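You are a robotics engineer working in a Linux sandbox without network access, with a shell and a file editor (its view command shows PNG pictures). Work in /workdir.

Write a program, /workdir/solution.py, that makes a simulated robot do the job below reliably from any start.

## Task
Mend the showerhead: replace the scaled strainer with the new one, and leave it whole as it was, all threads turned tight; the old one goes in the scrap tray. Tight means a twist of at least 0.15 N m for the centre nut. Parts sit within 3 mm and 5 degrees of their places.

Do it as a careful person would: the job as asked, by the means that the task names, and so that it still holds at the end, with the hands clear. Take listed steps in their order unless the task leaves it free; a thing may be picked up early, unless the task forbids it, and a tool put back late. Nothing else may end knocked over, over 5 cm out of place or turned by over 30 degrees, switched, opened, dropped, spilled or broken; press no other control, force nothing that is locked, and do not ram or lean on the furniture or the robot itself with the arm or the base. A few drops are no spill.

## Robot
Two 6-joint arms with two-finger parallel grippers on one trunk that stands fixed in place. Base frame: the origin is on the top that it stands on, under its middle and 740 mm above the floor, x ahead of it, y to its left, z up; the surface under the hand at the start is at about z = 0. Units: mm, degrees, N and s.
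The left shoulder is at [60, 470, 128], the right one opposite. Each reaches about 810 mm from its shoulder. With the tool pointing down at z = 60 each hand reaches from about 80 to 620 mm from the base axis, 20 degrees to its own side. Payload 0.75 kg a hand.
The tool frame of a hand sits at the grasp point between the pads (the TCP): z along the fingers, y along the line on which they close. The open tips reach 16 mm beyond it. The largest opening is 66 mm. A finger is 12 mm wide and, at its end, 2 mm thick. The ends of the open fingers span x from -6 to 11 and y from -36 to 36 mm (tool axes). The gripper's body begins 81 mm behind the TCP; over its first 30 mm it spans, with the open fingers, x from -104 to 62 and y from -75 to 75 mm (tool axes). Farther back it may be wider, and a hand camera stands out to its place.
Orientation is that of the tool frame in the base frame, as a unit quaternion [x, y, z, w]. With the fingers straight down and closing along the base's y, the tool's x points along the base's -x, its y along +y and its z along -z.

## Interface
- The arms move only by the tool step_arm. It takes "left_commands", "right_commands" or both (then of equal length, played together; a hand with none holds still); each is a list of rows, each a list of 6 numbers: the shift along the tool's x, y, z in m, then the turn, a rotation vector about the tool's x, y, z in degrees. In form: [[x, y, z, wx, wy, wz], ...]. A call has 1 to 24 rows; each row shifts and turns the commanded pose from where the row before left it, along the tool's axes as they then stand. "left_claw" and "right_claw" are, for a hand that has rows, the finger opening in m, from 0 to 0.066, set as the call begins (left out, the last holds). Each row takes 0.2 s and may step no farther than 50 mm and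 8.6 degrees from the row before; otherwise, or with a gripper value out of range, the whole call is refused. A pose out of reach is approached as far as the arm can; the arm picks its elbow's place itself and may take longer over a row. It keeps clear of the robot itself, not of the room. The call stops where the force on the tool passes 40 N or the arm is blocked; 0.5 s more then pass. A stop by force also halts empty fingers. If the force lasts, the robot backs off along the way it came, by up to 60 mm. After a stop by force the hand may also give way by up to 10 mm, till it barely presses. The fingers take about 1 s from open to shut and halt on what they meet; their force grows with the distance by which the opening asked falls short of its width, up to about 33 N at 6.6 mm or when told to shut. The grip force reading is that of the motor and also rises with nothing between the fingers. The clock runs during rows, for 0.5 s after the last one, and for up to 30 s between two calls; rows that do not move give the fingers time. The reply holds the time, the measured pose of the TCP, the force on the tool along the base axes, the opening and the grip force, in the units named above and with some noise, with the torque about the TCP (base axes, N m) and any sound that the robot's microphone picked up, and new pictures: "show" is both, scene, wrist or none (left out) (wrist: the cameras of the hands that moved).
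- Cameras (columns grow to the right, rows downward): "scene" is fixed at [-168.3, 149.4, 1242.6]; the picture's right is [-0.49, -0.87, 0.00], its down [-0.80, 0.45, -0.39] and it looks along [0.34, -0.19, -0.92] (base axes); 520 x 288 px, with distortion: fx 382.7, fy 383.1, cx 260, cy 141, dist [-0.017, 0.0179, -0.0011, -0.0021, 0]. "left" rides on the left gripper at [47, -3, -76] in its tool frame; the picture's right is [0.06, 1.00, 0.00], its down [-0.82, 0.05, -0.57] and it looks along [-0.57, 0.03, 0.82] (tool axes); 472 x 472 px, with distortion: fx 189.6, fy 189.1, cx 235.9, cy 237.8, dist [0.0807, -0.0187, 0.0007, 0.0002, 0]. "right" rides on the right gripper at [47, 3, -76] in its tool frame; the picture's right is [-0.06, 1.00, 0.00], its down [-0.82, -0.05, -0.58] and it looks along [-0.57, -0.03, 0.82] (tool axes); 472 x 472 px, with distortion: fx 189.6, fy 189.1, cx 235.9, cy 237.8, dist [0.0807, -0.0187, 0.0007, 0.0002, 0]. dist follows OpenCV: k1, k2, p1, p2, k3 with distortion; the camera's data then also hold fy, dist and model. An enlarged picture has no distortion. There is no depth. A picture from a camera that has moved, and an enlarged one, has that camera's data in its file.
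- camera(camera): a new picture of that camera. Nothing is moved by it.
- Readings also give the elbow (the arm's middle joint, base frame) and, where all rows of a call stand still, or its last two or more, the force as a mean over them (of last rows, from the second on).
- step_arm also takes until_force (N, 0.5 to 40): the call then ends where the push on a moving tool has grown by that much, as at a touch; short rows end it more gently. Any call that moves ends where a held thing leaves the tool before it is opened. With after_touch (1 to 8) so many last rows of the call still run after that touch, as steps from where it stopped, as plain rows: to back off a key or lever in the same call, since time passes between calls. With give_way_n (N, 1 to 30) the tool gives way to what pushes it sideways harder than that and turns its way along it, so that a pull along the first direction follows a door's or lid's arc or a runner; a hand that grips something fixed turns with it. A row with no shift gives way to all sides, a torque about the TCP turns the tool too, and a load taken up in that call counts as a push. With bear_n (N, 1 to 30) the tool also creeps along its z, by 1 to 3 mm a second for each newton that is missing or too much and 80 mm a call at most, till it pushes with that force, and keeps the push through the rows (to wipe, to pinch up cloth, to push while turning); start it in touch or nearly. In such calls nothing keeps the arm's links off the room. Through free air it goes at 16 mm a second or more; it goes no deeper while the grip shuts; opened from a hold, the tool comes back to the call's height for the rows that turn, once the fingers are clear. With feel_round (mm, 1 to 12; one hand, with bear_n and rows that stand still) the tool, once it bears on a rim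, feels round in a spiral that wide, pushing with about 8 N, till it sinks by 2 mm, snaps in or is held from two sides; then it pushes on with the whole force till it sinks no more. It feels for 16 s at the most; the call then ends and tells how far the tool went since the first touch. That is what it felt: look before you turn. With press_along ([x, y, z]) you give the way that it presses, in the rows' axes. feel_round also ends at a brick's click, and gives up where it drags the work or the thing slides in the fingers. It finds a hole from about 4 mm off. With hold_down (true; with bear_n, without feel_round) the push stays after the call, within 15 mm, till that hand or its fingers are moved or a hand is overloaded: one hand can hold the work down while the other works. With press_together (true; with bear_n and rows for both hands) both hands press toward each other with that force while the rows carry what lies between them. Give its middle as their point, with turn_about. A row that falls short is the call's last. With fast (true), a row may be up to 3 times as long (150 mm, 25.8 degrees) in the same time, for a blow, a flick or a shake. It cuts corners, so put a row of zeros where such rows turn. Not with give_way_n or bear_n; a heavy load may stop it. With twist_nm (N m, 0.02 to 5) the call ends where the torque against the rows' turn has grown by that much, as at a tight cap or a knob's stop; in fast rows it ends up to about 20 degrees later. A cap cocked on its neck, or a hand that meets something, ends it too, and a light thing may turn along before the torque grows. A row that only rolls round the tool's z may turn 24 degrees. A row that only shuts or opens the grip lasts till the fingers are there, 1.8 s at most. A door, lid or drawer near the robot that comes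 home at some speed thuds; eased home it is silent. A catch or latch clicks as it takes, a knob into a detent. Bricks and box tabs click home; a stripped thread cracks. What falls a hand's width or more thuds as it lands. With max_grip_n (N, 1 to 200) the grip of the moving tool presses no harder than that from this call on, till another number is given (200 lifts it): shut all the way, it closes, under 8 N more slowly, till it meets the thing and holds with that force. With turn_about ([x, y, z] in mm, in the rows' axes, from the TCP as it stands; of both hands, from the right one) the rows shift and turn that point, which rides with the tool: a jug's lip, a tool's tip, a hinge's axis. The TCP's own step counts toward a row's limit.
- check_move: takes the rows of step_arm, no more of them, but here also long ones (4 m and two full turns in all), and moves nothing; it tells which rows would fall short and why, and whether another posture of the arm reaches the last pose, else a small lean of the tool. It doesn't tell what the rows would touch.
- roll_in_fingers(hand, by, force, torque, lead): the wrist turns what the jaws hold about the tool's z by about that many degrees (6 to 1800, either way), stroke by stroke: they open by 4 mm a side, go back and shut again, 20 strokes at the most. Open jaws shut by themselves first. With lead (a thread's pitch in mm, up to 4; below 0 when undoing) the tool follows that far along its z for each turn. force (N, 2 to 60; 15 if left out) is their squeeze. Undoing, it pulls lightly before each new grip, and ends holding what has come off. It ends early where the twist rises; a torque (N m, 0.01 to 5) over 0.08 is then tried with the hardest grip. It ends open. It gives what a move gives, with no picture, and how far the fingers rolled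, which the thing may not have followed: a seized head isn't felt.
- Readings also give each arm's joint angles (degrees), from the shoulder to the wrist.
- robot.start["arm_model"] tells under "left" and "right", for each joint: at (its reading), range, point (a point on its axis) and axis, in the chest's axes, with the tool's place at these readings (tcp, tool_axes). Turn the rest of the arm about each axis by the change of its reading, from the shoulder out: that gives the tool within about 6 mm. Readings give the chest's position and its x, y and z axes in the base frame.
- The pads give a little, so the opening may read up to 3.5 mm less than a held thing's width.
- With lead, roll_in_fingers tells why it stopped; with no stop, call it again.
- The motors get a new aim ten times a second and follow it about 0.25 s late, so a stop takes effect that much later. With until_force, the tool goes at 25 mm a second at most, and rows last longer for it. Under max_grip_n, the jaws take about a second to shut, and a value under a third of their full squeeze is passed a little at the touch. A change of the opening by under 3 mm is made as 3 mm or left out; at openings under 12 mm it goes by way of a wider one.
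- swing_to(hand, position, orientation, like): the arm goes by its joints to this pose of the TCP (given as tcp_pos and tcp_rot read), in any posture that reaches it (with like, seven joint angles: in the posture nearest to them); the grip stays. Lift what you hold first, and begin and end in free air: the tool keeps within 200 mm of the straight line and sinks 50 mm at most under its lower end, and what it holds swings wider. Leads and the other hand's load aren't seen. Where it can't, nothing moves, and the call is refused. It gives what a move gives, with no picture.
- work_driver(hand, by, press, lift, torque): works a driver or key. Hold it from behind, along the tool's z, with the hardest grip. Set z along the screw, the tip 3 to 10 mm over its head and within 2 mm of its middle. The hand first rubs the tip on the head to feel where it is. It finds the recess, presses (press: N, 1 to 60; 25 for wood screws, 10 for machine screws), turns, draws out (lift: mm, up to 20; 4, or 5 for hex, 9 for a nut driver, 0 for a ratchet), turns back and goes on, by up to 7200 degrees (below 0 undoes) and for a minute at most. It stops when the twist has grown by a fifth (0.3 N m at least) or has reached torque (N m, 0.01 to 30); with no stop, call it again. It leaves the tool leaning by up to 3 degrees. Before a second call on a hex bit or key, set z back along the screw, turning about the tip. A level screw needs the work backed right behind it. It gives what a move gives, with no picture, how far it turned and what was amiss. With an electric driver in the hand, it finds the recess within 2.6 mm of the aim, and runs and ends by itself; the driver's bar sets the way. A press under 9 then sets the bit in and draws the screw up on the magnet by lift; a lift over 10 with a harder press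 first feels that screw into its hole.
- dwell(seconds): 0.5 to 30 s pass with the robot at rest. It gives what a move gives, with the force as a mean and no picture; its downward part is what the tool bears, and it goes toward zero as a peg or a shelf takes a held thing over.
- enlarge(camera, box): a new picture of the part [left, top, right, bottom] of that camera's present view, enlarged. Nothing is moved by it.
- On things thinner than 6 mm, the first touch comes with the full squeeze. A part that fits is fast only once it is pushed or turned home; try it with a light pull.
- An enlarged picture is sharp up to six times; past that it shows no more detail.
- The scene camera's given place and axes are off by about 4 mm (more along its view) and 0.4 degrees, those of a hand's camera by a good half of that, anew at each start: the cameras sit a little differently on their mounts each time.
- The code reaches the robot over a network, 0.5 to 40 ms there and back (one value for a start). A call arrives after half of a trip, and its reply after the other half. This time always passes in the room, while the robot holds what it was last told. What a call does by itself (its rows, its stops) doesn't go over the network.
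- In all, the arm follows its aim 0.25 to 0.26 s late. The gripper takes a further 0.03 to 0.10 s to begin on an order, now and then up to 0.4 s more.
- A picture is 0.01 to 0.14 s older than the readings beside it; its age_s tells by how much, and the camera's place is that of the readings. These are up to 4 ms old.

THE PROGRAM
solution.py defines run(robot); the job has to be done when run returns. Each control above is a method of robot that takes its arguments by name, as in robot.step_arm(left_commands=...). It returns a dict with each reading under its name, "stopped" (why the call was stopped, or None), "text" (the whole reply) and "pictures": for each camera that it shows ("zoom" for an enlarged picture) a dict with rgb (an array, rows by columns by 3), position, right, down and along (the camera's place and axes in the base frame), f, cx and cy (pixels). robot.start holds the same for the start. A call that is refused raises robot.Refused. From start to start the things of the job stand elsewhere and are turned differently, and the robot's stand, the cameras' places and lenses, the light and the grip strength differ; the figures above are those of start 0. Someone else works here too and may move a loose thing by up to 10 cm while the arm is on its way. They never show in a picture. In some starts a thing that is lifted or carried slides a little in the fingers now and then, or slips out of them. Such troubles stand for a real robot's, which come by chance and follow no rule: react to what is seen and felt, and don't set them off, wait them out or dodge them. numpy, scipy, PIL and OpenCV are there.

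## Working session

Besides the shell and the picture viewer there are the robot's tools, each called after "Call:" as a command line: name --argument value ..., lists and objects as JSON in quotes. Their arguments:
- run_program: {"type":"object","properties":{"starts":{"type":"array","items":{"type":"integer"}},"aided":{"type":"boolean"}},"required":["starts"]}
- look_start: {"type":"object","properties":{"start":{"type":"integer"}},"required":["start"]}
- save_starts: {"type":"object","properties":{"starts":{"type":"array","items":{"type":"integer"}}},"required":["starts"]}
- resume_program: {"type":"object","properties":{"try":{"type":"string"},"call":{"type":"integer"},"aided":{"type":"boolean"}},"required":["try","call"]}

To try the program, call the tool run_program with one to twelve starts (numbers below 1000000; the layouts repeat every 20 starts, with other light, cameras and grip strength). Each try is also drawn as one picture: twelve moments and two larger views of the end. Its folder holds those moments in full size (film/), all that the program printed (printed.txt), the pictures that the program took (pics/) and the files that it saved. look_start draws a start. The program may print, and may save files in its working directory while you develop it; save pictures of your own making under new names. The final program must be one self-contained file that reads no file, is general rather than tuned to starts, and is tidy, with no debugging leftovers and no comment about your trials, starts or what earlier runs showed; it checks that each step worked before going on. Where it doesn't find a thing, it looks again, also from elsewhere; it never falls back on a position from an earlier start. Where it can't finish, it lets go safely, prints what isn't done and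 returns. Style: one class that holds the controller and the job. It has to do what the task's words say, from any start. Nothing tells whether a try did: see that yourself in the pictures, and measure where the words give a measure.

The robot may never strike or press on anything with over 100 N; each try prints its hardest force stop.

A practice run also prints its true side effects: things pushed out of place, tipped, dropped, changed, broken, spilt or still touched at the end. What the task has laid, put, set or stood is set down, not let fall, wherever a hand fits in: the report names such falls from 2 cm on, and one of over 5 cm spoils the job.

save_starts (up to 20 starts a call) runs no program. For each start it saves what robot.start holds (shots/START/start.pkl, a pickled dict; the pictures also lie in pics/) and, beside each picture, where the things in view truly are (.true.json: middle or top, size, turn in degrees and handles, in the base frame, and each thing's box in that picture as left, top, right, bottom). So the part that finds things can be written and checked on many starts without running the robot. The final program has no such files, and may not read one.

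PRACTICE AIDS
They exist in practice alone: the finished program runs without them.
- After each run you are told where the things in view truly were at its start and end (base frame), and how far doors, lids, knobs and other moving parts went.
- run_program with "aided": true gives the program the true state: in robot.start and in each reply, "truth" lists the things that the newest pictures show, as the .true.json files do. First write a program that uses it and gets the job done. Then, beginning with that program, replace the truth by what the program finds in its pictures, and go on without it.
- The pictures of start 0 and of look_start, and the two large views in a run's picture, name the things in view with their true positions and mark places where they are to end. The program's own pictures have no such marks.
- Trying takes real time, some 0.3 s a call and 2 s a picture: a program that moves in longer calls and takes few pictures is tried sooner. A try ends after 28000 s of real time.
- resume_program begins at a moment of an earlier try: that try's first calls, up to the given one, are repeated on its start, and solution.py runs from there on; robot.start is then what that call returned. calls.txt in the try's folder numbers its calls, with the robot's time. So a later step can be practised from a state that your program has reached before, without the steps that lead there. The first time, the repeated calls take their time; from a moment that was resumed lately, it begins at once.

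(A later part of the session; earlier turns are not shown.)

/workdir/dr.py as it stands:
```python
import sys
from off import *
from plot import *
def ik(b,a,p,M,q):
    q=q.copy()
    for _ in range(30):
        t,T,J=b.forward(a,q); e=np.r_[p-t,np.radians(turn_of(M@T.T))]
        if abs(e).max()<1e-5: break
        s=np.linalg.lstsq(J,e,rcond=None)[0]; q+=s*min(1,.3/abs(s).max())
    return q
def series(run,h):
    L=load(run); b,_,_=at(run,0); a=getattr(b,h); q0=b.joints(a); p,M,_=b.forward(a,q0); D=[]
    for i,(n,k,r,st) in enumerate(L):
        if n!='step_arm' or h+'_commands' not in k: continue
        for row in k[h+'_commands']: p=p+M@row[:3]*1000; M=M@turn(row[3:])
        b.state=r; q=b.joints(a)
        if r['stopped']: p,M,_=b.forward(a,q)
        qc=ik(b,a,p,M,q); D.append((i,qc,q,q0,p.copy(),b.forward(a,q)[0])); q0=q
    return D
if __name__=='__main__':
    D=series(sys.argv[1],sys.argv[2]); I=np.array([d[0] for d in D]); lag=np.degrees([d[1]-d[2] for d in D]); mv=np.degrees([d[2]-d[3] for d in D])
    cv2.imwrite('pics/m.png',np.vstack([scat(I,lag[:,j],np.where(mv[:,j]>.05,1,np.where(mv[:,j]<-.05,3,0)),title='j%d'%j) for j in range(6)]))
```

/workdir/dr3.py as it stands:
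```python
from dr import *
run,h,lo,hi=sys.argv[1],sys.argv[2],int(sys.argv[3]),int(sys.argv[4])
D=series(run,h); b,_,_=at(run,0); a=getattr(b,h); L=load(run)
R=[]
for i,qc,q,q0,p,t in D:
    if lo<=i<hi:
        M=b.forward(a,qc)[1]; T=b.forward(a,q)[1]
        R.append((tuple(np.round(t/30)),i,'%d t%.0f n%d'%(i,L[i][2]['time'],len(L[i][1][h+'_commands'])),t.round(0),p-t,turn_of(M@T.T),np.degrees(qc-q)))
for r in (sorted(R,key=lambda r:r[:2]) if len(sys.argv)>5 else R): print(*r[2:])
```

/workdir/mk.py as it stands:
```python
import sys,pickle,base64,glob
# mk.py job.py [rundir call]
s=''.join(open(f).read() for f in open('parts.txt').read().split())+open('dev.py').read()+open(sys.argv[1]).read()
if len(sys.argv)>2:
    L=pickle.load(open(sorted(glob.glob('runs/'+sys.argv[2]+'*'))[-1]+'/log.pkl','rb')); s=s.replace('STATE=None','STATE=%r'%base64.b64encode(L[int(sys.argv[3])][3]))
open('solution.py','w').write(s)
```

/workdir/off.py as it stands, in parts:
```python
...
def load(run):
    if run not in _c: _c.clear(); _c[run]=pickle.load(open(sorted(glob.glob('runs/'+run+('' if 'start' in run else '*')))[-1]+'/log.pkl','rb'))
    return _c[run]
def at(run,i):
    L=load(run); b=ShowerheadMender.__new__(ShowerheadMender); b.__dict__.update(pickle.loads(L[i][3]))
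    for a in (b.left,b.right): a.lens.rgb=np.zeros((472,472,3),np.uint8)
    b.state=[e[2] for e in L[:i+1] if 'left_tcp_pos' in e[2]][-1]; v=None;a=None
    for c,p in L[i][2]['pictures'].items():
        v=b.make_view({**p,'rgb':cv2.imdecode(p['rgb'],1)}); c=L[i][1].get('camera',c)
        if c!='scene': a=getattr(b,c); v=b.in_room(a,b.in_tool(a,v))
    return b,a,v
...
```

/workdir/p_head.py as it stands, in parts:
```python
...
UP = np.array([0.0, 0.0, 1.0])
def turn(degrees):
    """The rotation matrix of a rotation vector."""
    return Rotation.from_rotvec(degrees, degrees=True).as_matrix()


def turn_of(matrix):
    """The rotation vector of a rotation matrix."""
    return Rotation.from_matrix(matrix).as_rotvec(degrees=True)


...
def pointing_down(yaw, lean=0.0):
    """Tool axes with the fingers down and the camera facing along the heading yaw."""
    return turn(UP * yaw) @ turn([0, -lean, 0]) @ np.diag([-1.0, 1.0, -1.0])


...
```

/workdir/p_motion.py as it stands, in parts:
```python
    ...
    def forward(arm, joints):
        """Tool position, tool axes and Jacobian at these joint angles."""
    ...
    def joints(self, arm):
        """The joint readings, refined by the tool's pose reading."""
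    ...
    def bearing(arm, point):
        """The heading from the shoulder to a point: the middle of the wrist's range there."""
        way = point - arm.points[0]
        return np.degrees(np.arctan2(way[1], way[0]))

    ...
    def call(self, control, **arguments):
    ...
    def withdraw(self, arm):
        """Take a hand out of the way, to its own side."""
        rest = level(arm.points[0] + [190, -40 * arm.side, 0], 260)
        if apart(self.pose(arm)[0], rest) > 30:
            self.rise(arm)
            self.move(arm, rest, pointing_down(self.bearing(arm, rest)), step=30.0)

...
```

```bash
cd /workdir && cat > dr5.py <<'E'
from dr import *
def ser(run,h,rule):
    L=load(run); b,_,_=at(run,0); a=getattr(b,h); q0=b.joints(a); p,M,_=b.forward(a,q0); D=[]
    for i,(n,k,r,st) in enumerate(L):
        if n!='step_arm' or h+'_commands' not in k: continue
        if r['stopped']: break
        for row in k[h+'_commands']: p,M=rule(p,M,np.array(row[:3])*1000,np.array(row[3:]))
        b.state=r; q=b.joints(a); qc=ik(b,a,p,M,q)
        if r[h+'_finger_gap']>41: D.append((i,qc,q,q0,p.copy(),b.forward(a,q)[0],len(k[h+'_commands'])))
        q0=q
    return D
if __name__=='__main__':
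  for run,h in (('015_start1','left'),('015_start0','right'),('015_start4','right')):
    for ds,dw in ((7,7),(1,4),(1,3),(1,2),(1,1),(2,2)):
        D=ser(run,h,lambda p,M,s,w:(p+M@s.round(ds),M@turn(w.round(dw))))
        lag=np.degrees([d[1]-d[2] for d in D]); mv=np.degrees([d[2]-d[3] for d in D]); out=[]
        for j in range(6):
            m=(abs(mv[:,j])>.1)&(abs(mv[:,j])<3); A=np.c_[np.ones(m.sum()),np.sign(mv[m,j])]; c=np.linalg.lstsq(A,lag[m,j],rcond=None)[0]; out.append('%5.2f %4.2f ±%.2f'%(*c,(lag[m,j]-A@c).std()))
        print(run,ds,dw,' | '.join(out))
E
python3 dr5.py
```

```text
015_start1 7 7 -0.46 0.04 ±0.28 | -0.78 0.95 ±0.61 |  0.39 -0.07 ±0.45 |  0.46 0.04 ±0.38 | -0.27 -0.09 ±0.29 | -0.51 0.08 ±0.29
015_start1 1 4 -0.16 0.09 ±0.12 | -0.62 0.98 ±0.58 |  0.21 0.00 ±0.36 |  0.44 0.03 ±0.37 | -0.25 -0.07 ±0.28 | -0.13 0.07 ±0.19
015_start1 1 3 -0.15 0.09 ±0.12 | -0.62 0.98 ±0.58 |  0.21 0.00 ±0.37 |  0.44 0.03 ±0.37 | -0.25 -0.07 ±0.28 | -0.12 0.07 ±0.19
015_start1 1 2 -0.07 0.10 ±0.11 | -0.55 0.98 ±0.58 |  0.07 0.05 ±0.33 |  0.13 0.05 ±0.34 | -0.08 -0.03 ±0.24 | -0.08 0.09 ±0.18
015_start1 1 1  0.29 -0.04 ±0.80 | -0.59 0.73 ±0.87 |  0.73 -0.05 ±0.59 | -0.24 0.12 ±0.67 | -0.42 -0.15 ±0.63 | -3.99 0.45 ±2.87
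015_start1 2 2 -0.38 0.05 ±0.24 | -0.75 0.96 ±0.60 |  0.32 -0.03 ±0.42 |  0.15 0.05 ±0.34 | -0.12 -0.05 ±0.25 | -0.47 0.11 ±0.28
015_start0 7 7 -0.02 0.14 ±0.20 | -0.27 0.55 ±0.78 |  0.14 0.07 ±0.42 | -0.09 0.05 ±0.29 | -0.32 -0.04 ±0.36 | -0.20 0.07 ±0.21
015_start0 1 4  0.04 0.14 ±0.18 | -0.37 0.55 ±0.79 |  0.23 0.06 ±0.43 | -0.09 0.05 ±0.28 | -0.30 -0.03 ±0.34 | -0.16 0.08 ±0.21
015_start0 1 3  0.05 0.14 ±0.18 | -0.37 0.55 ±0.79 |  0.23 0.06 ±0.43 | -0.11 0.04 ±0.29 | -0.30 -0.03 ±0.34 | -0.18 0.09 ±0.20
015_start0 1 2 -0.05 0.15 ±0.14 | -0.33 0.56 ±0.77 |  0.08 0.06 ±0.37 |  0.19 0.09 ±0.29 | -0.08 -0.02 ±0.29 | -0.19 0.14 ±0.17
015_start0 1 1  0.11 0.26 ±0.99 | -0.35 0.61 ±0.77 | -0.05 -0.02 ±0.47 | -0.37 0.10 ±0.70 |  0.06 -0.07 ±0.78 |  5.44 -1.77 ±3.52
015_start0 2 2 -0.12 0.15 ±0.16 | -0.22 0.56 ±0.75 | -0.03 0.06 ±0.34 |  0.19 0.09 ±0.29 | -0.08 -0.02 ±0.31 | -0.25 0.13 ±0.17
015_start4 7 7 -0.02 0.13 ±0.16 | -0.32 0.58 ±0.80 | -0.23 0.09 ±0.34 | -0.20 0.13 ±0.25 | -0.06 0.04 ±0.30 | -0.16 -0.01 ±0.33
015_start4 1 4  0.05 0.13 ±0.15 | -0.66 0.57 ±0.82 |  0.48 0.11 ±0.35 | -0.20 0.12 ±0.24 | -0.44 0.05 ±0.30 | -0.12 -0.01 ±0.30
015_start4 1 3  0.06 0.13 ±0.15 | -0.66 0.57 ±0.82 |  0.47 0.11 ±0.35 | -0.22 0.12 ±0.25 | -0.43 0.05 ±0.30 | -0.13 -0.01 ±0.31
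015_start4 1 2  0.01 0.13 ±0.14 | -0.59 0.58 ±0.80 |  0.31 0.10 ±0.33 |  0.00 0.14 ±0.28 | -0.17 0.01 ±0.28 | -0.06 -0.02 ±0.28
015_start4 1 1  0.37 0.27 ±0.54 | -1.13 0.54 ±0.90 |  0.98 0.17 ±0.46 | -0.80 0.15 ±0.66 | -1.17 0.02 ±0.41 |  2.21 -0.24 ±2.33
015_start4 2 2 -0.06 0.13 ±0.15 | -0.25 0.58 ±0.79 | -0.36 0.09 ±0.33 |  0.01 0.15 ±0.28 |  0.18 0.00 ±0.29 | -0.11 -0.02 ±0.31
```

```bash
cd /workdir && cat > dr6.py <<'E'
from dr import *
run,h,lo,hi=sys.argv[1],sys.argv[2],int(sys.argv[3]),int(sys.argv[4])
L=load(run); b,_,_=at(run,0); a=getattr(b,h); q0=b.joints(a); p,M,_=b.forward(a,q0)
for i,(n,k,r,st) in enumerate(L):
    if n!='step_arm' or h+'_commands' not in k: continue
    for row in k[h+'_commands']: p,M=p+M@(np.round(row[:3],4)*1000),M@turn(np.round(row[3:],2))
    b.state=r; q=b.joints(a); qc=ik(b,a,p,M,q); t,T,_=b.forward(a,q)
    if lo<=i<hi: print(i,'n%2d'%len(k[h+'_commands']),'g%.0f'%r[h+'_finger_gap'],'cmd',p.round(1),'qc',np.degrees(qc[:5]),'lag',np.degrees(qc-q),'mv',np.degrees(q-q0)[:5])
    q0=q
E
python3 dr6.py 015_start1 left 100 156
```

```text
100 n 4 g43 cmd [312.1   9.5 138.3] qc [60.86 34.31 56.52  1.14 87.19] lag [-0.24 -1.97  0.42  0.37 -0.14 -0.39] mv [-0.27 -0.45  1.62  0.67 -1.83]
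101 n 2 g43 cmd [312.6  10.  140.2] qc [60.9  34.43 55.95  0.83 87.83] lag [-0.09 -1.77  0.25  0.06 -0.29 -0.11] mv [-0.11 -0.08 -0.4   0.01  0.79]
102 n 1 g43 cmd [311.2   8.6 130.5] qc [61.1  35.73 55.51  0.84 88.17] lag [ 0.12 -0.49 -0.18  0.09  0.25  0.11] mv [-0.    0.02 -0.   -0.02 -0.21]
103 n 2 g26 cmd [311.2   8.6 130.5] qc [61.1  35.73 55.51  0.84 88.17] lag [ 0.11 -0.51  0.2   0.07 -0.26  0.07] mv [ 0.    0.02 -0.38  0.02  0.51]
104 n 6 g26 cmd [311.2   8.6 130.5] qc [61.1  35.73 55.52  0.83 88.18] lag [ 0.11 -0.51  0.22  0.04 -0.19  0.46] mv [ 0.    0.   -0.01  0.02 -0.06]
105 n14 g26 cmd [311.1   8.7 134.5] qc [61.14 35.31 55.49  0.81 88.19] lag [ 0.2  -0.85  0.19  0.31 -0.29  0.72] mv [-0.05 -0.08 -0.   -0.29  0.12]
106 n 1 g26 cmd [312.4   9.2 133. ] qc [61.09 35.69 55.11  0.54 88.55] lag [ 0.15 -0.45 -0.24  0.04  0.1  -0.12] mv [-0.   -0.02  0.05  0.   -0.04]
107 n 2 g42 cmd [312.4   9.2 133. ] qc [61.09 35.69 55.11  0.54 88.55] lag [ 0.16 -0.48 -0.19  0.03  0.07 -0.05] mv [-0.    0.03 -0.05  0.01  0.03]
108 n13 g42 cmd [312.1   9.  133. ] qc [61.1  35.7  55.1   0.55 88.55] lag [ 0.01 -0.42 -0.17  0.13  0.08 -0.67] mv [ 0.16 -0.06 -0.03 -0.09 -0.01]
110 n 2 g42 cmd [311.2   8.3 121.3] qc [61.25 36.99 55.06  0.47 88.55] lag [ 0.09  0.57 -0.17  0.1   0.02  0.38] mv [ 0.08  0.31 -0.04 -0.05  0.06]
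111 n 1 g42 cmd [310.8   8.1 131.1] qc [61.33 35.95 55.01  0.41 88.61] lag [ 0.15 -0.5   0.13  0.04 -0.25  0.04] mv [ 0.01  0.03 -0.34  0.    0.34]
112 n 2 g26 cmd [310.8   8.1 131.1] qc [61.33 35.95 55.01  0.41 88.61] lag [ 0.24 -0.49  0.11  0.12 -0.15 -0.03] mv [-0.09 -0.01  0.02 -0.08 -0.1 ]
113 n 6 g26 cmd [310.8   8.1 131.1] qc [61.33 35.95 55.01  0.41 88.63] lag [ 0.21 -0.49  0.12  0.18 -0.16  0.27] mv [ 0.04 -0.01 -0.   -0.07  0.01]
114 n14 g25 cmd [310.8   8.2 135.1] qc [61.36 35.54 54.96  0.39 88.65] lag [ 0.18 -0.87 -0.04  0.37 -0.03  0.65] mv [ 0.06 -0.02  0.1  -0.21 -0.1 ]
115 n 1 g25 cmd [311.9   8.4 132.3] qc [61.37 35.97 54.74  0.03 88.79] lag [ 0.19 -0.45 -0.25  0.02  0.11 -0.11] mv [ 0.    0.01  0.   -0.   -0.  ]
116 n 2 g41 cmd [311.9   8.4 132.3] qc [61.37 35.97 54.74  0.03 88.79] lag [ 0.19 -0.46 -0.26  0.02  0.12 -0.11] mv [-0.    0.01  0.    0.   -0.  ]
117 n13 g41 cmd [311.7   8.2 132.3] qc [61.38 35.98 54.73  0.04 88.8 ] lag [-0.   -0.42  0.16  0.23 -0.3  -0.61] mv [ 0.2  -0.03 -0.43 -0.21  0.42]
119 n 2 g41 cmd [310.7   7.6 122.2] qc [61.59 37.33 54.29 -0.17 89.23] lag [ 0.12  0.6  -0.21  0.08  0.14 -0.06] mv [ 0.08  0.33 -0.08 -0.06 -0.01]
120 n 2 g41 cmd [312.2   9.2 132.1] qc [61.38 36.3  54.2  -0.23 89.52] lag [-0.08 -0.43 -0.3   0.01  0.12  0.11] mv [-0.   -0.01  0.01  0.02  0.31]
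121 n 4 g41 cmd [311.9   9.3 140.6] qc [60.9  34.28 56.13  1.11 87.56] lag [-0.21 -1.81  0.25  0.23 -0.34 -0.24] mv [-0.35 -0.64  1.37  1.12 -1.5 ]
122 n 2 g41 cmd [312.7   9.3 142.5] qc [60.89 34.39 55.56  0.9  88.03] lag [-0.08 -1.7  -0.22  0.02  0.03  0.25] mv [-0.13  0.   -0.1  -0.    0.1 ]
123 n 1 g41 cmd [310.8   8.1 131.5] qc [61.14 35.65 55.47  0.9  88.13] lag [ 0.16 -0.44 -0.23  0.02  0.02  0.07] mv [ 0.    0.   -0.08  0.    0.11]
124 n 2 g24 cmd [310.8   8.1 131.5] qc [61.14 35.65 55.47  0.9  88.13] lag [ 0.17 -0.45 -0.21  0.11 -0.06  0.03] mv [-0.01  0.01 -0.02 -0.08  0.08]
125 n 6 g24 cmd [310.8   8.1 131.5] qc [61.14 35.65 55.47  0.9  88.14] lag [ 0.14 -0.49 -0.12  0.1  -0.03  0.27] mv [ 0.04  0.03 -0.08 -0.01 -0.02]
126 n14 g24 cmd [310.8   8.2 135.5] qc [61.18 35.23 55.44  0.87 88.16] lag [ 0.33 -0.91 -0.04  0.44 -0.31  0.5 ] mv [-0.15  0.   -0.12 -0.37  0.3 ]
127 n 1 g24 cmd [313.    9.9 132.6] qc [61.05 35.72 55.13  0.41 88.63] lag [ 0.19 -0.42 -0.34  0.02  0.16 -0.2 ] mv [ 0.01  0.   -0.   -0.04  0.  ]
128 n 2 g43 cmd [313.    9.9 132.6] qc [61.05 35.72 55.13  0.41 88.63] lag [ 0.19 -0.43 -0.35  0.02  0.16 -0.2 ] mv [ 0.    0.01  0.   -0.   -0.  ]
129 n13 g43 cmd [312.7   9.7 132.6] qc [61.06 35.72 55.12  0.42 88.64] lag [-0.03 -0.39  0.42  0.2  -0.35 -0.89] mv [ 0.23 -0.04 -0.77 -0.17  0.52]
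131 n 2 g43 cmd [311.2   9.3 123.2] qc [61.3  37.18 54.36  0.21 89.52] lag [ 0.21  0.53 -0.21  0.01  0.21  0.12] mv [-0.    0.54 -0.13 -0.02  0.33]
132 n 1 g43 cmd [311.6   8.8 132.8] qc [61.3  36.21 54.24  0.18 89.45] lag [-0.06 -0.44  0.42  0.28 -0.36 -0.21] mv [ 0.28 -0.01 -0.76 -0.3   0.5 ]
133 n 2 g26 cmd [311.6   8.8 132.8] qc [61.3  36.21 54.24  0.18 89.45] lag [ 0.14 -0.46  0.45  0.47 -0.27 -0.22] mv [-0.2   0.02 -0.03 -0.19 -0.09]
134 n 6 g26 cmd [311.6   8.8 132.8] qc [61.3  36.21 54.24  0.17 89.47] lag [ 0.18 -0.43  0.42  0.46 -0.32  0.46] mv [-0.04 -0.03  0.03  0.    0.07]
135 n14 g26 cmd [311.6   8.8 136.8] qc [61.33 35.81 54.16  0.15 89.5 ] lag [ 0.1  -0.62  0.03  0.23  0.16  0.57] mv [ 0.11 -0.21  0.32  0.21 -0.45]
136 n 1 g26 cmd [312.1   7.3 137.1] qc [61.48 36.03 53.73 -0.13 89.52] lag [ 0.14 -0.4  -0.41  0.2   0.19 -0.27] mv [ 0.1  -0.    0.   -0.24 -0.01]
137 n 2 g43 cmd [312.1   7.3 137.1] qc [61.48 36.03 53.73 -0.13 89.52] lag [ 0.04 -0.35 -0.45  0.27  0.13 -0.09] mv [ 0.1  -0.05  0.05 -0.07  0.06]
138 n13 g43 cmd [311.8   7.1 137.1] qc [61.49 36.03 53.72 -0.12 89.52] lag [-0.04 -0.37 -0.06  0.27 -0.04 -0.72] mv [ 0.09  0.02 -0.41  0.    0.18]
140 n 2 g43 cmd [312.7   9.4 124.3] qc [61.4  37.63 53.36 -0.43 90.37] lag [-0.12  0.94 -0.41 -0.03  0.58  0.19] mv [-0.01  0.29  0.   -0.    0.23]
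141 n 4 g43 cmd [312.3  10.  142.3] qc [60.84 34.14 56.04  1.05 87.76] lag [-0.34 -1.85  0.3   0.48 -0.29 -0.33] mv [-0.34 -0.7   1.96  0.97 -1.73]
142 n 2 g43 cmd [313.1   9.7 144.3] qc [60.96 34.29 55.4   0.58 88.22] lag [-0.1  -1.66 -0.25  0.02  0.03  0.15] mv [-0.12 -0.03 -0.09 -0.01  0.13]
143 n 2 g43 cmd [313.4   9.7 133.4] qc [60.93 35.53 55.3   0.57 88.35] lag [-0.13 -0.45 -0.3   0.01  0.13  0.05] mv [ 0.    0.03 -0.05 -0.    0.03]
144 n 2 g43 cmd [313.4   9.7 133.4] qc [60.93 35.54 55.28  0.57 88.37] lag [-0.13 -0.43 -0.32  0.01  0.15  0.05] mv [0. 0. 0. 0. 0.]
145 n 2 g43 cmd [313.4   9.7 133.4] qc [60.93 35.54 55.28  0.57 88.37] lag [-0.13 -0.43 -0.32  0.01  0.15  0.05] mv [0. 0. 0. 0. 0.]
146 n 2 g43 cmd [313.4   9.7 133.4] qc [60.93 35.54 55.28  0.57 88.37] lag [-0.13 -0.43 -0.32  0.01  0.15  0.05] mv [0. 0. 0. 0. 0.]
147 n 2 g43 cmd [313.4   9.7 133.4] qc [60.93 35.54 55.28  0.57 88.37] lag [-0.13 -0.43 -0.32  0.01  0.15  0.05] mv [0. 0. 0. 0. 0.]
148 n 1 g43 cmd [310.7   8.2 133.5] qc [61.27 35.54 55.27  0.57 88.37] lag [ 0.18 -0.43 -0.33 -0.01  0.16  0.04] mv [ 0.03  0.   -0.    0.01 -0.  ]
149 n 2 g25 cmd [310.7   8.2 133.5] qc [61.27 35.54 55.27  0.57 88.37] lag [ 0.18 -0.45 -0.3   0.17 -0.02 -0.07] mv [ 0.    0.01 -0.02 -0.18  0.18]
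150 n 6 g25 cmd [310.7   8.2 133.5] qc [61.27 35.54 55.27  0.56 88.39] lag [ 0.12 -0.44 -0.32  0.25  0.07  0.34] mv [ 0.06 -0.01  0.02 -0.08 -0.08]
151 n14 g24 cmd [310.7   8.3 137.5] qc [61.3  35.13 55.23  0.53 88.4 ] lag [ 0.34 -0.92 -0.13  0.46 -0.24  0.78] mv [-0.19  0.07 -0.23 -0.24  0.33]
152 n 1 g24 cmd [312.7  10.  134. ] qc [61.21 35.65 54.98  0.04 88.83] lag [ 0.24 -0.41 -0.38 -0.03  0.19 -0.23] mv [-0.  0. -0.  0. -0.]
153 n 2 g43 cmd [312.7  10.  134. ] qc [61.21 35.65 54.98  0.04 88.83] lag [-0.02 -0.39 -0.38  0.34  0.17 -0.21] mv [ 0.26 -0.02 -0.   -0.37  0.02]
154 n13 g43 cmd [312.4   9.8 134. ] qc [61.22 35.65 54.97  0.05 88.84] lag [ 0.03 -0.39  0.18  0.15 -0.06 -0.45] mv [-0.04  0.   -0.56  0.2   0.23]
```

```bash
cd /workdir && sed -i "s/p=p+M@row\[:3\]\*1000; M=M@turn(row\[3:\])/p=p+M@np.round(row[:3],4)*1000; M=M@turn(np.round(row[3:],2))/" dr.py && python3 dr3.py 015_start1 left 289 403 s; python3 dr3.py 015_start1 right 290 403 s | head -24
```

```text
303 t457 n14 [195. 281. 293.] [-1.15  1.04  1.85] [ 0.    0.01 -0.3 ] [ 0.07 -0.19 -0.21  0.01  0.41 -0.22]
325 t504 n14 [197. 280. 293.] [-1.85  1.64  0.88] [ 0.32 -0.04 -0.41] [ 0.32 -0.25  0.02 -0.22  0.47 -0.13]
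347 t550 n14 [197. 280. 293.] [-2.22  1.98  1.19] [ 0.26 -0.03 -0.28] [ 0.3  -0.36  0.04 -0.18  0.51 -0.01]
369 t596 n14 [196. 280. 292.] [-1.7   1.61  2.45] [-0.07  0.03 -0.32] [ 0.04 -0.35 -0.21  0.08  0.51 -0.26]
391 t642 n14 [196. 279. 293.] [-2.24  2.35  0.98] [ 0.22  0.34 -0.3 ] [-0.02 -0.3   0.04  0.15  0.64 -0.29]
290 t429 n1 [241. 106.  76.] [-0.48 -1.71  3.82] [-0.6  -0.23  0.04] [ 0.14 -0.45 -0.12  0.07 -0.06  0.14]
291 t431 n2 [240. 107.  76.] [-0.19 -2.34  3.83] [-0.78 -0.33 -0.  ] [ 0.15 -0.46 -0.11  0.07 -0.27  0.11]
292 t433 n9 [240. 106. 157.] [ 0.11 -0.33 11.34] [-1.43 -0.87  0.07] [ 0.07 -1.4  -0.26 -0.13 -0.01  0.17]
299 t450 n16 [247. 128. 291.] [ 0.18 -3.62 -2.11] [ 0.54  0.37 -0.05] [ 0.2   1.08 -1.03  0.07  0.6   0.18]
321 t497 n16 [248. 129. 292.] [ 0.16 -3.87 -3.16] [0.48 0.21 0.06] [ 0.28  0.97 -0.68 -0.05  0.23  0.33]
343 t543 n16 [247. 127. 291.] [ 1.02 -1.79 -3.14] [ 0.26  0.34 -0.01] [-0.09  0.57 -0.15  0.17 -0.03 -0.06]
365 t589 n16 [247. 128. 291.] [ 1.4  -2.64 -2.63] [0.6 0.4 0. ] [-0.02  1.05 -0.89  0.06  0.56  0.  ]
387 t635 n16 [246. 130. 290.] [ 2.62 -4.13 -2.55] [0.67 0.33 0.06] [-0.03  1.48 -1.47 -0.03  0.74  0.03]
293 t436 n14 [247. 428. 262.] [0.06 0.83 5.26] [ 0.61 -1.05  0.13] [ 0.6  -0.45 -0.73 -0.82  0.25  0.6 ]
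307 t466 n16 [247. 428. 260.] [-1.33  0.21  2.62] [ 0.8  -0.03 -0.02] [ 0.86 -0.1  -0.47 -0.82  0.65  0.74]
329 t513 n16 [248. 426. 259.] [-2.65  1.94  3.37] [ 0.48 -0.04  0.15] [ 0.08 -0.43 -0.39 -0.48  0.87  0.19]
351 t559 n16 [248. 428. 261.] [-2.44  0.18  2.21] [ 0.78 -0.08 -0.06] [ 0.92 -0.35 -0.23 -0.8   0.61  0.75]
373 t605 n16 [248. 429. 262.] [-2.76 -0.83  0.31] [0.81 0.03 0.02] [ 1.25 -0.36  0.15 -0.82  0.35  1.15]
395 t652 n16 [248. 429. 262.] [-2.24 -0.68  0.27] [ 0.81 -0.13  0.21] [ 1.2  -0.37  0.16 -0.85  0.19  1.29]
305 t462 n15 [295.  34. 291.] [ 0.76 -0.25 -3.22] [ 0.25  0.4  -0.32] [-0.19  0.28  0.16  0.32 -0.01 -0.39]
327 t508 n14 [296.  37. 290.] [ 0.19 -2.92 -2.68] [ 0.26  0.3  -0.31] [ 0.08  0.97 -1.08  0.18  0.49 -0.15]
349 t555 n14 [298.  37. 290.] [-1.88 -2.76 -3.01] [ 0.17  0.65 -0.12] [ 0.16  0.65 -0.49  0.48  0.31  0.24]
371 t601 n14 [298.  36. 290.] [-1.15 -0.63 -3.26] [ 0.03  0.6  -0.42] [-0.08 -0.03  0.7   0.6  -0.33 -0.3 ]
393 t647 n14 [295.  38. 290.] [ 1.26 -3.22 -3.69] [ 0.21  0.59 -0.58] [-0.16  1.22 -1.29  0.54  0.57 -0.53]
301 t453 n8 [336. 199. 294.] [0.1  2.96 5.38] [-0.62 -0.99 -0.  ] [-0.15 -0.99  0.3  -0.3  -0.45 -0.15]
323 t500 n8 [338. 199. 294.] [-1.59  3.    4.95] [-0.44 -0.97  0.27] [ 0.13 -1.12  0.53 -0.49 -0.34  0.35]
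345 t546 n8 [337. 200. 291.] [-0.21  2.37  6.68] [-0.53 -0.97 -0.11] [-0.04 -0.85 -0.13 -0.34 -0.09 -0.21]
367 t592 n8 [338. 200. 292.] [-0.85  3.18  5.71] [-0.4  -0.88  0.24] [-0.   -0.95  0.16 -0.42 -0.07  0.17]
389 t638 n8 [337. 199. 291.] [-0.2   3.27  6.88] [-0.65 -0.68  0.21] [-0.27 -0.87 -0.19 -0.07  0.11 -0.08]
312 t478 n14 [ 199. -291.  292.] [-1.31 -0.17 -0.78] [-0.57  0.49  0.3 ] [ 0.19  0.27 -0.05  0.05  0.53 -0.11]
334 t524 n14 [ 199. -290.  291.] [-1.58 -1.11  0.4 ] [-0.19  0.16  0.28] [ 0.15 -0.16  0.05  0.01  0.36 -0.14]
356 t570 n14 [ 200. -289.  292.] [-3.14 -1.75 -1.05] [-0.36  0.2   0.31] [ 0.42 -0.38  0.51 -0.05  0.28  0.09]
378 t617 n14 [ 200. -291.  290.] [-2.28 -0.2   0.59] [-0.3   0.23  0.48] [ 0.43 -0.02 -0.09  0.    0.49 -0.06]
400 t663 n14 [ 200. -290.  291.] [-2.86 -0.51 -0.33] [-0.37  0.27  0.32] [ 0.5  -0.11  0.16  0.    0.41  0.17]
298 t446 n12 [ 244. -436.  260.] [-1.09 -0.89  0.43] [-0.77  0.13 -0.06] [ 0.56 -0.04 -0.05 -0.73  0.37  0.51]
320 t493 n12 [ 243. -438.  262.] [-0.84  1.27 -0.78] [-0.93  0.4   0.03] [ 1.32  0.24  0.01 -0.83  0.33  1.15]
342 t539 n12 [ 244. -437.  259.] [-2.25  0.31  1.29] [-0.58  0.21 -0.23] [ 0.77 -0.16 -0.14 -0.52  0.64  0.92]
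364 t585 n12 [ 245. -437.  260.] [-2.48 -0.19  0.49] [-0.59  0.17 -0.05] [ 0.66 -0.26  0.08 -0.54  0.48  0.62]
386 t632 n12 [ 245. -438.  261.] [-3.36  0.13 -0.27] [-0.95  0.19  0.05] [ 1.17 -0.39  0.32 -0.89  0.45  0.98]
294 t440 n16 [ 251. -137.  287.] [ 1.57  2.37 -1.96] [-0.28  0.38 -0.01] [-0.13  0.83 -0.73  0.19  0.32 -0.08]
308 t470 n16 [ 251. -139.  289.] [ 1.85  3.76 -3.55] [-0.42  0.43 -0.09] [-0.06  1.15 -0.84  0.18  0.27  0.07]
316 t487 n15 [ 252. -139.  288.] [-1.47 -2.22  4.87] [ 0.81  0.12 -0.26] [-0.24 -0.78  0.06  0.52  0.08  0.14]
330 t517 n16 [ 251. -137.  288.] [ 1.65  3.02 -3.52] [-0.49  0.57 -0.14] [-0.13  1.09 -0.76  0.27  0.37  0.06]
338 t533 n15 [ 252. -139.  288.] [-1.67 -2.6   5.32] [ 0.69 -0.07 -0.33] [-0.12 -0.84  0.06  0.29  0.16  0.27]
352 t563 n16 [ 251. -139.  288.] [ 1.02  4.16 -3.67] [-0.46  0.42 -0.  ] [ 0.09  1.16 -0.82  0.15  0.28  0.13]
360 t579 n15 [ 251. -138.  287.] [-1.08 -2.72  5.46] [ 0.84 -0.07 -0.49] [-0.25 -0.9   0.09  0.37  0.04  0.33]
374 t609 n16 [ 250. -138.  287.] [ 2.18  3.16 -2.67] [-0.31  0.27  0.02] [-0.1   0.99 -0.79  0.09  0.2  -0.11]
382 t625 n15 [ 251. -138.  288.] [-0.85 -3.52  4.34] [ 0.56 -0.2  -0.31] [-0.2  -0.95  0.39  0.11 -0.03  0.13]
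396 t655 n16 [ 250. -138.  287.] [ 2.62  2.5  -2.48] [-0.48  0.41 -0.08] [-0.22  1.08 -0.95  0.12  0.48 -0.13]
314 t482 n15 [301. -47. 287.] [-0.16  2.38 -4.25] [-0.2   0.37  0.29] [ 0.05  0.53 -0.04  0.25 -0.14 -0.14]
336 t528 n14 [301. -46. 286.] [ 0.54  2.07 -4.04] [-0.35  0.27  0.28] [ 0.03  0.68 -0.34  0.09  0.09 -0.22]
358 t575 n14 [300. -47. 286.] [ 0.59  3.29 -4.55] [-0.24  0.26  0.4 ] [ 0.07  0.86 -0.51  0.15 -0.   -0.28]
380 t621 n14 [302. -46. 286.] [-0.57  2.29 -5.1 ] [-0.23  0.2   0.41] [ 0.15  0.27  0.57  0.1  -0.54 -0.23]
```

```bash
cd /workdir; sed -n '/take_stock/,$p' runs/015_start7/out.txt | cut -c1-220; python3 dr6.py 015_start7 left 72 125 | cut -c1-170
```

```text
== 59 t 100.0 take_stock
== 72 t 123.8 remove centre nut
!! 92 remove unscrew grip_nut grip
Trouble: the fingers missed the centre nut.
!! 116 remove unscrew grip_nut grip
Trouble: the fingers missed the centre nut.
   141 unscrewed 104.75 [ -0.35  -0.52 104.65] 25.20
   161 unscrewed 105.50 [ -1.54  -3.23 106.3 ] 25.40
  # 181 {'stopped': 'stopped in row 14 (left hand): the held thing left the tool; the commanded pose is now the measured one'}
   181 unscrewed 106.25 [  0.03  -2.85 110.86] 0.00
!! 210 remove unscrew grip_nut grip
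Trouble: the fingers missed the centre nut.
  # 211 {'left hand out of reach, approached as far as the arm can': 'row 1 (row 1: the arm is stretched; short by 9.0 mm and 1.0 degrees)'}
   233 unscrewed 107.00 [  0.52   0.16 106.99] 25.00
  # 253 {'stopped': 'stopped in row 14 (left hand): the held thing left the tool; the commanded pose is now the measured one'}
   253 unscrewed 107.75 [  1.32   0.34 115.27] 0.00
   266 unscrewed 108.50 [  0.42   0.15 108.73] 25.40
   286 unscrewed 109.25 [  0.2   -0.02 109.15] 25.20
   303 unscrewed 110.00 [  0.79   0.41 109.8 ] 25.20
   320 unscrewed 110.00 [ -0.2   -0.83 115.33] 24.50
!! 321 remove unscrew draw_up move
Trouble: the left hand cannot reach [340. -23. 145.].
!! 343 remove unscrew grip_nut grip
Trouble: the fingers missed the centre nut.
== 343 t 507.4 withdraw left
== 348 t 518.5 withdraw right
Not done: undo the centre nut; take off the spray plate; take out the water spreader; lay the scaled strainer in the tray; fit the new strainer; refit the water spreader; refit the spray plate; start the centre nut; tigh
73 n 4 g66 cmd [273.1 127.6 288.7] qc [ 60.82   7.95  68.46  -5.61 100.49] lag [-0.14  0.99 -0.64  0.29 -0.06 -0.27] mv [-0.03 -0.01 -0.   -0.1  -0.18]
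75 n24 g42 cmd [342.   31.7 186.8] qc [59.43 33.42 48.95 -5.84 95.21] lag [-0.02  0.45 -0.19 -0.04 -0.22 -0.3 ] mv [ -1.51  26.01 -19.97   0.1   -5.13]
76 n 9 g42 cmd [365.6  -2.8 149.4] qc [59.21 46.74 32.16 -6.04 98.48] lag [-0.1   0.57 -0.51 -0.02  0.2  -0.27] mv [ -0.15  13.2  -16.46  -0.22   2.85]
79 n11 g42 cmd [359.5  -4.8 134.1] qc [59.71 42.69 42.64 -5.58 90.4 ] lag [-0.08 -2.11  0.92  0.4  -0.41 -0.46] mv [ 0.48 -1.36  9.04  0.02 -7.47]
80 n 2 g42 cmd [363.6  -2.9 128. ] qc [59.47 44.16 41.11 -6.19 91.6 ] lag [-0.14 -0.63 -0.22 -0.29  0.26  0.13] mv [-0.17 -0.01 -0.39  0.08  0.53]
81 n 2 g42 cmd [363.8  -2.6 117. ] qc [59.4  45.5  40.7  -6.1  91.96] lag [-0.18 -0.09  0.66 -0.02 -0.4   0.02] mv [-0.04  0.8  -1.28 -0.18  1.02]
82 n 2 g42 cmd [362.5  -4.  117.9] qc [59.65 46.12 39.38 -6.28 92.99] lag [ 0.06  0.06  0.47 -0.06 -0.34  0.11] mv [ 0.01  0.47 -1.14 -0.13  0.97]
83 n 2 g42 cmd [360.7  -5.3 118.6] qc [59.92 46.66 38.25 -6.42 93.88] lag [ 0.2   0.32 -0.03 -0.21  0.18  0.12] mv [ 0.14  0.28 -0.62  0.01  0.38]
84 n 2 g42 cmd [364.1  -3.4 118.6] qc [59.51 47.   37.6  -6.41 94.37] lag [-0.2  -0.06  0.6  -0.1  -0.46  0.01] mv [-0.01  0.72 -1.28 -0.09  1.14]
85 n 4 g42 cmd [363.3  -2.9 136.6] qc [59.27 42.42 42.7  -5.57 90.22] lag [-0.15 -2.04  0.62  0.16 -0.29 -0.15] mv [-0.3  -2.6   5.07  0.57 -4.33]
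86 n 2 g42 cmd [362.7  -3.9 119.1] qc [59.49 44.88 41.46 -5.91 91.17] lag [ 0.06  0.51 -0.28 -0.19  0.21  0.08] mv [ 0.02 -0.09 -0.33  0.01  0.45]
87 n 2 g42 cmd [362.5  -3.9 118.9] qc [59.51 45.08 41.1  -5.9  91.5 ] lag [-0.04 -0.18  0.81 -0.02 -0.51  0.11] mv [ 0.12  0.9  -1.44 -0.16  1.05]
88 n 2 g42 cmd [364.3  -3.3 119.4] qc [59.38 45.84 39.61 -6.07 92.66] lag [-0.14 -0.08  0.68 -0.04 -0.56  0.06] mv [-0.02  0.65 -1.37 -0.14  1.21]
89 n 2 g42 cmd [360.9  -5.8 119.9] qc [59.85 46.54 38.21 -6.22 93.78] lag [ 0.08  0.57 -0.62 -0.23  0.45 -0.11] mv [ 0.24  0.05 -0.1   0.04  0.11]
90 n 2 g42 cmd [364.   -3.6 119.5] qc [59.45 46.62 38.13 -6.17 93.89] lag [-0.2  -0.28  1.14 -0.04 -0.89  0.12] mv [-0.12  0.93 -1.84 -0.13  1.45]
91 n 1 g42 cmd [363.3  -6.8 134.5] qc [59.72 46.08 36.3  -6.31 94.74] lag [ 0.03 -0.85  0.83  0.01 -0.51  0.1 ] mv [ 0.04  0.03 -1.53 -0.2   0.47]
92 n 2 g0 cmd [363.3  -6.8 134.5] qc [59.72 46.08 36.3  -6.31 94.74] lag [ 0.17 -0.52  0.87 -0.03 -0.5   0.07] mv [-0.13 -0.33 -0.03  0.04 -0.02]
93 n 1 g0 cmd [365.8  -8.2 145.8] qc [59.63 45.76 34.78 -6.47 95.17] lag [-0.1  -0.84  0.36 -0.   -0.36  0.03] mv [ 0.17  0.   -1.01 -0.18  0.29]
94 n 2 g55 cmd [365.8  -8.2 145.8] qc [59.63 45.76 34.78 -6.47 95.17] lag [-0.07 -0.82  0.86 -0.07 -0.56  0.05] mv [-0.03 -0.03 -0.5   0.06  0.2 ]
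95 n 4 g55 cmd [366.5 -11.3 153.2] qc [59.78 47.47 30.17 -6.63 97.77] lag [ 0.04  0.19  0.18 -0.19 -0.24 -0.11] mv [ 0.04  0.69 -3.92 -0.04  2.29]
96 n24 g66 cmd [292.   97.  266.2] qc [60.66 14.32 64.   -5.7  97.95] lag [-0.02 -0.9  -0.25  0.1   0.43  0.3 ] mv [  0.94 -32.05  34.25   0.64  -0.49]
97 n 9 g66 cmd [266.8 134.2 298.1] qc [ 61.27   5.57  69.84  -5.85 100.24] lag [ 0.19 -0.96  0.22 -0.09  0.2   0.45] mv [ 0.41 -8.7   5.36  0.04  2.52]
99 n24 g42 cmd [342.2  31.  189.9] qc [59.42 33.12 48.87 -5.75 94.98] lag [-0.07  0.59 -0.42  0.07 -0.16 -0.23] mv [ -1.59  26.   -20.32  -0.06  -4.9 ]
100 n 9 g42 cmd [366.4  -4.  153.1] qc [59.17 46.56 31.8  -5.96 98.31] lag [-0.15  0.07  0.51  0.02 -0.38 -0.14] mv [ -0.17  13.95 -18.01  -0.16   3.56]
103 n12 g42 cmd [360.5  -5.8 137.5] qc [59.66 42.47 42.42 -5.53 90.2 ] lag [ 0.03 -1.63 -0.17  0.16  0.31 -0.11] mv [ 0.31 -2.38 11.31  0.3  -8.81]
104 n 2 g42 cmd [364.4  -3.9 120.3] qc [59.31 44.63 41.68 -5.83 90.72] lag [-0.14  0.6  -0.22 -0.22  0.18  0.12] mv [-0.17 -0.06 -0.7   0.08  0.65]
105 n 4 g42 cmd [364.5  -3.  117.4] qc [59.25 44.56 42.36 -5.78 90.3 ] lag [-0.14  0.11  0.67 -0.06 -0.41 -0.03] mv [-0.07  0.42 -0.21 -0.12  0.18]
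106 n 2 g42 cmd [361.3  -5.5 119.6] qc [59.68 45.13 40.89 -5.87 91.49] lag [ 0.13  0.63 -0.56 -0.15  0.43  0.09] mv [ 0.17  0.04 -0.24 -0.01  0.35]
107 n 2 g42 cmd [364.3  -3.3 119.3] qc [59.31 45.27 40.69 -5.87 91.72] lag [-0.25  0.15  0.3   0.04 -0.36  0.05] mv [ 0.    0.62 -1.06 -0.19  1.03]
108 n 2 g42 cmd [362.6  -4.7 119.4] qc [59.6  45.85 39.61 -6.06 92.6 ] lag [ 0.04  0.57 -0.56 -0.15  0.42  0.06] mv [-0.    0.16 -0.23 -0.    0.09]
109 n 2 g42 cmd [362.7  -4.7 119.1] qc [59.59 46.02 39.35 -6.06 92.81] lag [ 0.03  0.74 -0.82 -0.15  0.64  0.15] mv [0. 0. 0. 0. 0.]
110 n 2 g42 cmd [362.6  -4.5 118.7] qc [59.59 46.06 39.34 -6.07 92.85] lag [ 0.03  0.22  0.24 -0.03 -0.28  0.11] mv [ 0.01  0.57 -1.07 -0.12  0.96]
111 n 2 g42 cmd [363.   -4.5 118.9] qc [59.59 46.63 38.24 -6.18 93.73] lag [ 0.02  0.81 -0.9  -0.15  0.6   0.14] mv [ 0.01 -0.02  0.03  0.   -0.01]
112 n 2 g42 cmd [362.9  -4.5 118.5] qc [59.6  46.66 38.25 -6.18 93.75] lag [ 0.04  0.36 -0.17 -0.17  0.14  0.2 ] mv [-0.01  0.48 -0.71  0.02  0.49]
113 n 2 g42 cmd [362.9  -4.7 118.5] qc [59.6  47.06 37.51 -6.15 94.31] lag [ 0.03  0.66 -0.73 -0.15  0.58  0.15] mv [ 0.    0.1  -0.18  0.    0.11]
114 n 2 g42 cmd [362.8  -4.7 118.3] qc [59.6  47.19 37.3  -6.15 94.5 ] lag [ 0.03  0.14  0.22 -0.02 -0.3   0.14] mv [ 0.01  0.65 -1.16 -0.12  1.07]
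115 n 1 g42 cmd [364.1  -6.1 131.3] qc [59.61 46.48 36.16 -6.28 94.91] lag [ 0.01 -0.52  0.74 -0.1  -0.61  0.14] mv [ 0.02 -0.05 -1.65 -0.05  0.73]
116 n 2 g0 cmd [364.1  -6.1 131.3] qc [59.61 46.48 36.16 -6.28 94.91] lag [-0.03 -0.18  0.78  0.34 -0.4   0.04] mv [ 0.04 -0.34 -0.04 -0.44 -0.21]
117 n 1 g0 cmd [366.4  -7.9 144.3] qc [59.68 46.07 34.51 -6.79 95.4 ] lag [ 0.02 -0.55  1.21 -0.17 -0.9   0.12] mv [ 0.02 -0.04 -2.08  0.01  0.99]
118 n 2 g55 cmd [366.4  -7.9 144.3] qc [59.68 46.07 34.51 -6.79 95.4 ] lag [ 0.01 -0.55  1.4  -0.07 -0.91  0.12] mv [ 0.01 -0.01 -0.19 -0.1   0.01]
119 n24 g66 cmd [291.6  97.  262.5] qc [60.62 14.17 64.92 -5.5  97.25] lag [-0.15 -1.02 -0.1   0.19  0.32  0.32] mv [  1.1  -31.42  31.91   1.03   0.61]
120 n 9 g66 cmd [267.9 134.5 297.2] qc [ 61.18   5.75  69.78  -5.97 100.33] lag [ 0.14 -1.2   0.32 -0.18  0.13  0.17] mv [ 0.27 -8.25  4.44 -0.1   3.27]
122 n24 g42 cmd [342.5  31.3 187.6] qc [59.4  33.15 49.25 -5.81 94.71] lag [-0.06  0.47 -0.43 -0.   -0.17 -0.39] mv [ -1.58  25.73 -19.78  -0.02  -5.31]
123 n 9 g42 cmd [366.3  -3.4 151.4] qc [59.16 46.49 32.25 -5.99 98.16] lag [-0.13  0.21  0.24  0.08 -0.38 -0.18] mv [ -0.16  13.59 -17.67  -0.25   3.65]
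```

```bash
cd /workdir && cat j6.py | head -40; cat > j7.py <<'E'
def job(b):
    a=b.left; h='left'
    b.withdraw(b.right)
    for pos in ([365.,10,126],[290.,110,126]):
        pos=np.array(pos)+[0,100,0]*np.array(0)
        pos=a.points[0]*[1,1,0]+turn(UP*35)@(pos-a.points[0]*[1,1,0])
        M=pointing_down(b.bearing(a,pos))
        pos=pos.round(); quat=Rotation.from_matrix(M).as_quat().round(3); M=Rotation.from_quat(quat).as_matrix()
        r=b.call('swing_to',hand=h,position=pos.tolist(),orientation=quat.tolist())
        print(r['text'])
        def err(r):
            return np.r_[M.T@(r[h+'_tcp_pos']-pos),turn_of(M.T@Rotation.from_quat(r[h+'_tcp_rot']).as_matrix())]
        print('swing',err(r))
        def rows(s,w,n=1):
            s=np.array(s)/1000; z=[0]*3
            return [[*s,*z],[*z,*w],[*z,*(-np.array(w))]] ,[[*(-s/n),*z]]*n
        Z=[[0]*6]
        s=np.array([-6,4,0.]); w=np.array([1.,0,1.])
        back=[np.r_[s/1000,w].tolist()]; s2=-(turn(w).T@s)
        s2=s2.round(1); res=s+turn(w)@s2
        for name,R,opt in (('plain',back+[np.r_[s2/1000,-w].tolist()]+Z,{}),
                           ('wait',back+Z+[np.r_[s2/1000,-w].tolist()]+Z*3,{}),
                           ('until',back+Z+[np.r_[s2/1000,-w].tolist()]+Z,{'until_force':39}),
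                           ('fast',back+Z+[np.r_[s2/1000,-w].tolist()]+Z,{'fast':True})):
            E=[]
            for i in range(25):
                r=b.call('step_arm',left_commands=R,**opt); pos=pos+M@res; E.append(err(r))
            E=np.array(E); print(name,'mean',E.mean(0),'sd',E.std(0),'t',r['time'])
            if name=='wait': print(E)
E
python3 mk.py j7.py
```

```text
def job(b):
    a=b.a; H=level(b.S,170); y0=b.bearing(a,H); rng=np.random.default_rng(0)
    def nudge1(shift,zeros=1,**k):
        joints=b.joints(a); J=b.forward(a,joints+a.offsets)[2]; ch=np.zeros(6); ch[[0,1,4]]=np.linalg.solve(J[:3,[0,1,4]],shift)
        ch[np.abs(ch)*norm(J[:3].T)<[.2,.4,0,0,.2,0]]=0
        b.drive(a,[joints+ch+np.sign(ch)*a.play]*(1+zeros),**k)
    for yaw in (y0,y0+120):
      M=pointing_down(yaw)
      for name,f in (('old',lambda s:b.nudge(a,s)),('one',nudge1),('one0',lambda s:nudge1(s,0)),('one3',lambda s:nudge1(s,3))):
        b.move(a,H+UP*10,M); b.move(a,H,M,step=3); E=[]
        for i in range(24):
            p=b.pose(a)[0]; q=b.joints(a); s=(H+rng.uniform(-1.2,1.2,3)-p); s[2]*=abs(s[2])>1.5; f(s); e=b.pose(a)[0]-p-s
            E.append(np.r_[turn(-UP*y0)@e,np.degrees(b.joints(a)-q)[2],b.state['right_force'][1]])
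        E=np.array(E); print(round(yaw),name,'rms',np.sqrt((E**2).mean(0)),'med',np.median(abs(E),0),'play',np.degrees(a.play)); print('   ',E[:,4].round(0))
```

Call:
run_program --starts '[7]' --aided true

```text
start 7: the program ran to its end; ended at 295 s after 203 calls; force stops 0; side effects: none; picture: runs/016_start7/film.png
truly, at the start (base frame, mm): new strainer middle [344.0, 105.0, 18.0], turned -176.0 degrees; spray plate middle [365.0, 10.0, 97.0], turned -90.0 degrees; centre nut middle [365.0, 10.0, 112.0], turned -90.0 degrees; scrap tray top [445.0, -190.0, 15.0], turned -90.0 degrees; scrap tray middle [445.0, -190.0, 24.0], turned -90.0 degrees; showerhead middle [365.0, 10.0, 63.0], turned -90.0 degrees; showerhead work board middle [375.0, 10.0, 6.0], turned -90.0 degrees; showerhead leaflet middle [641.0, -10.0, 133.0], turned -89.0 degrees
truly, at the end (base frame, mm): new strainer middle [344.0, 105.0, 18.0], turned -176.0 degrees; spray plate middle [365.0, 10.0, 97.0], turned -90.0 degrees; centre nut middle [365.0, 10.0, 112.0], turned -90.0 degrees; scrap tray top [445.0, -190.0, 15.0], turned -90.0 degrees; showerhead middle [365.0, 10.0, 63.0], turned -90.0 degrees; showerhead work board middle [375.0, 10.0, 6.0], turned -90.0 degrees; showerhead leaflet middle [641.0, -10.0, 133.0], turned -89.0 degrees; scrap tray middle [445.0, -190.0, 24.0], turned -90.0 degrees
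fast mean [ 0.62  1.3  11.74  0.08  1.65  0.02] sd [0.39 0.35 0.72 0.16 0.07 0.12] t 294.7
```

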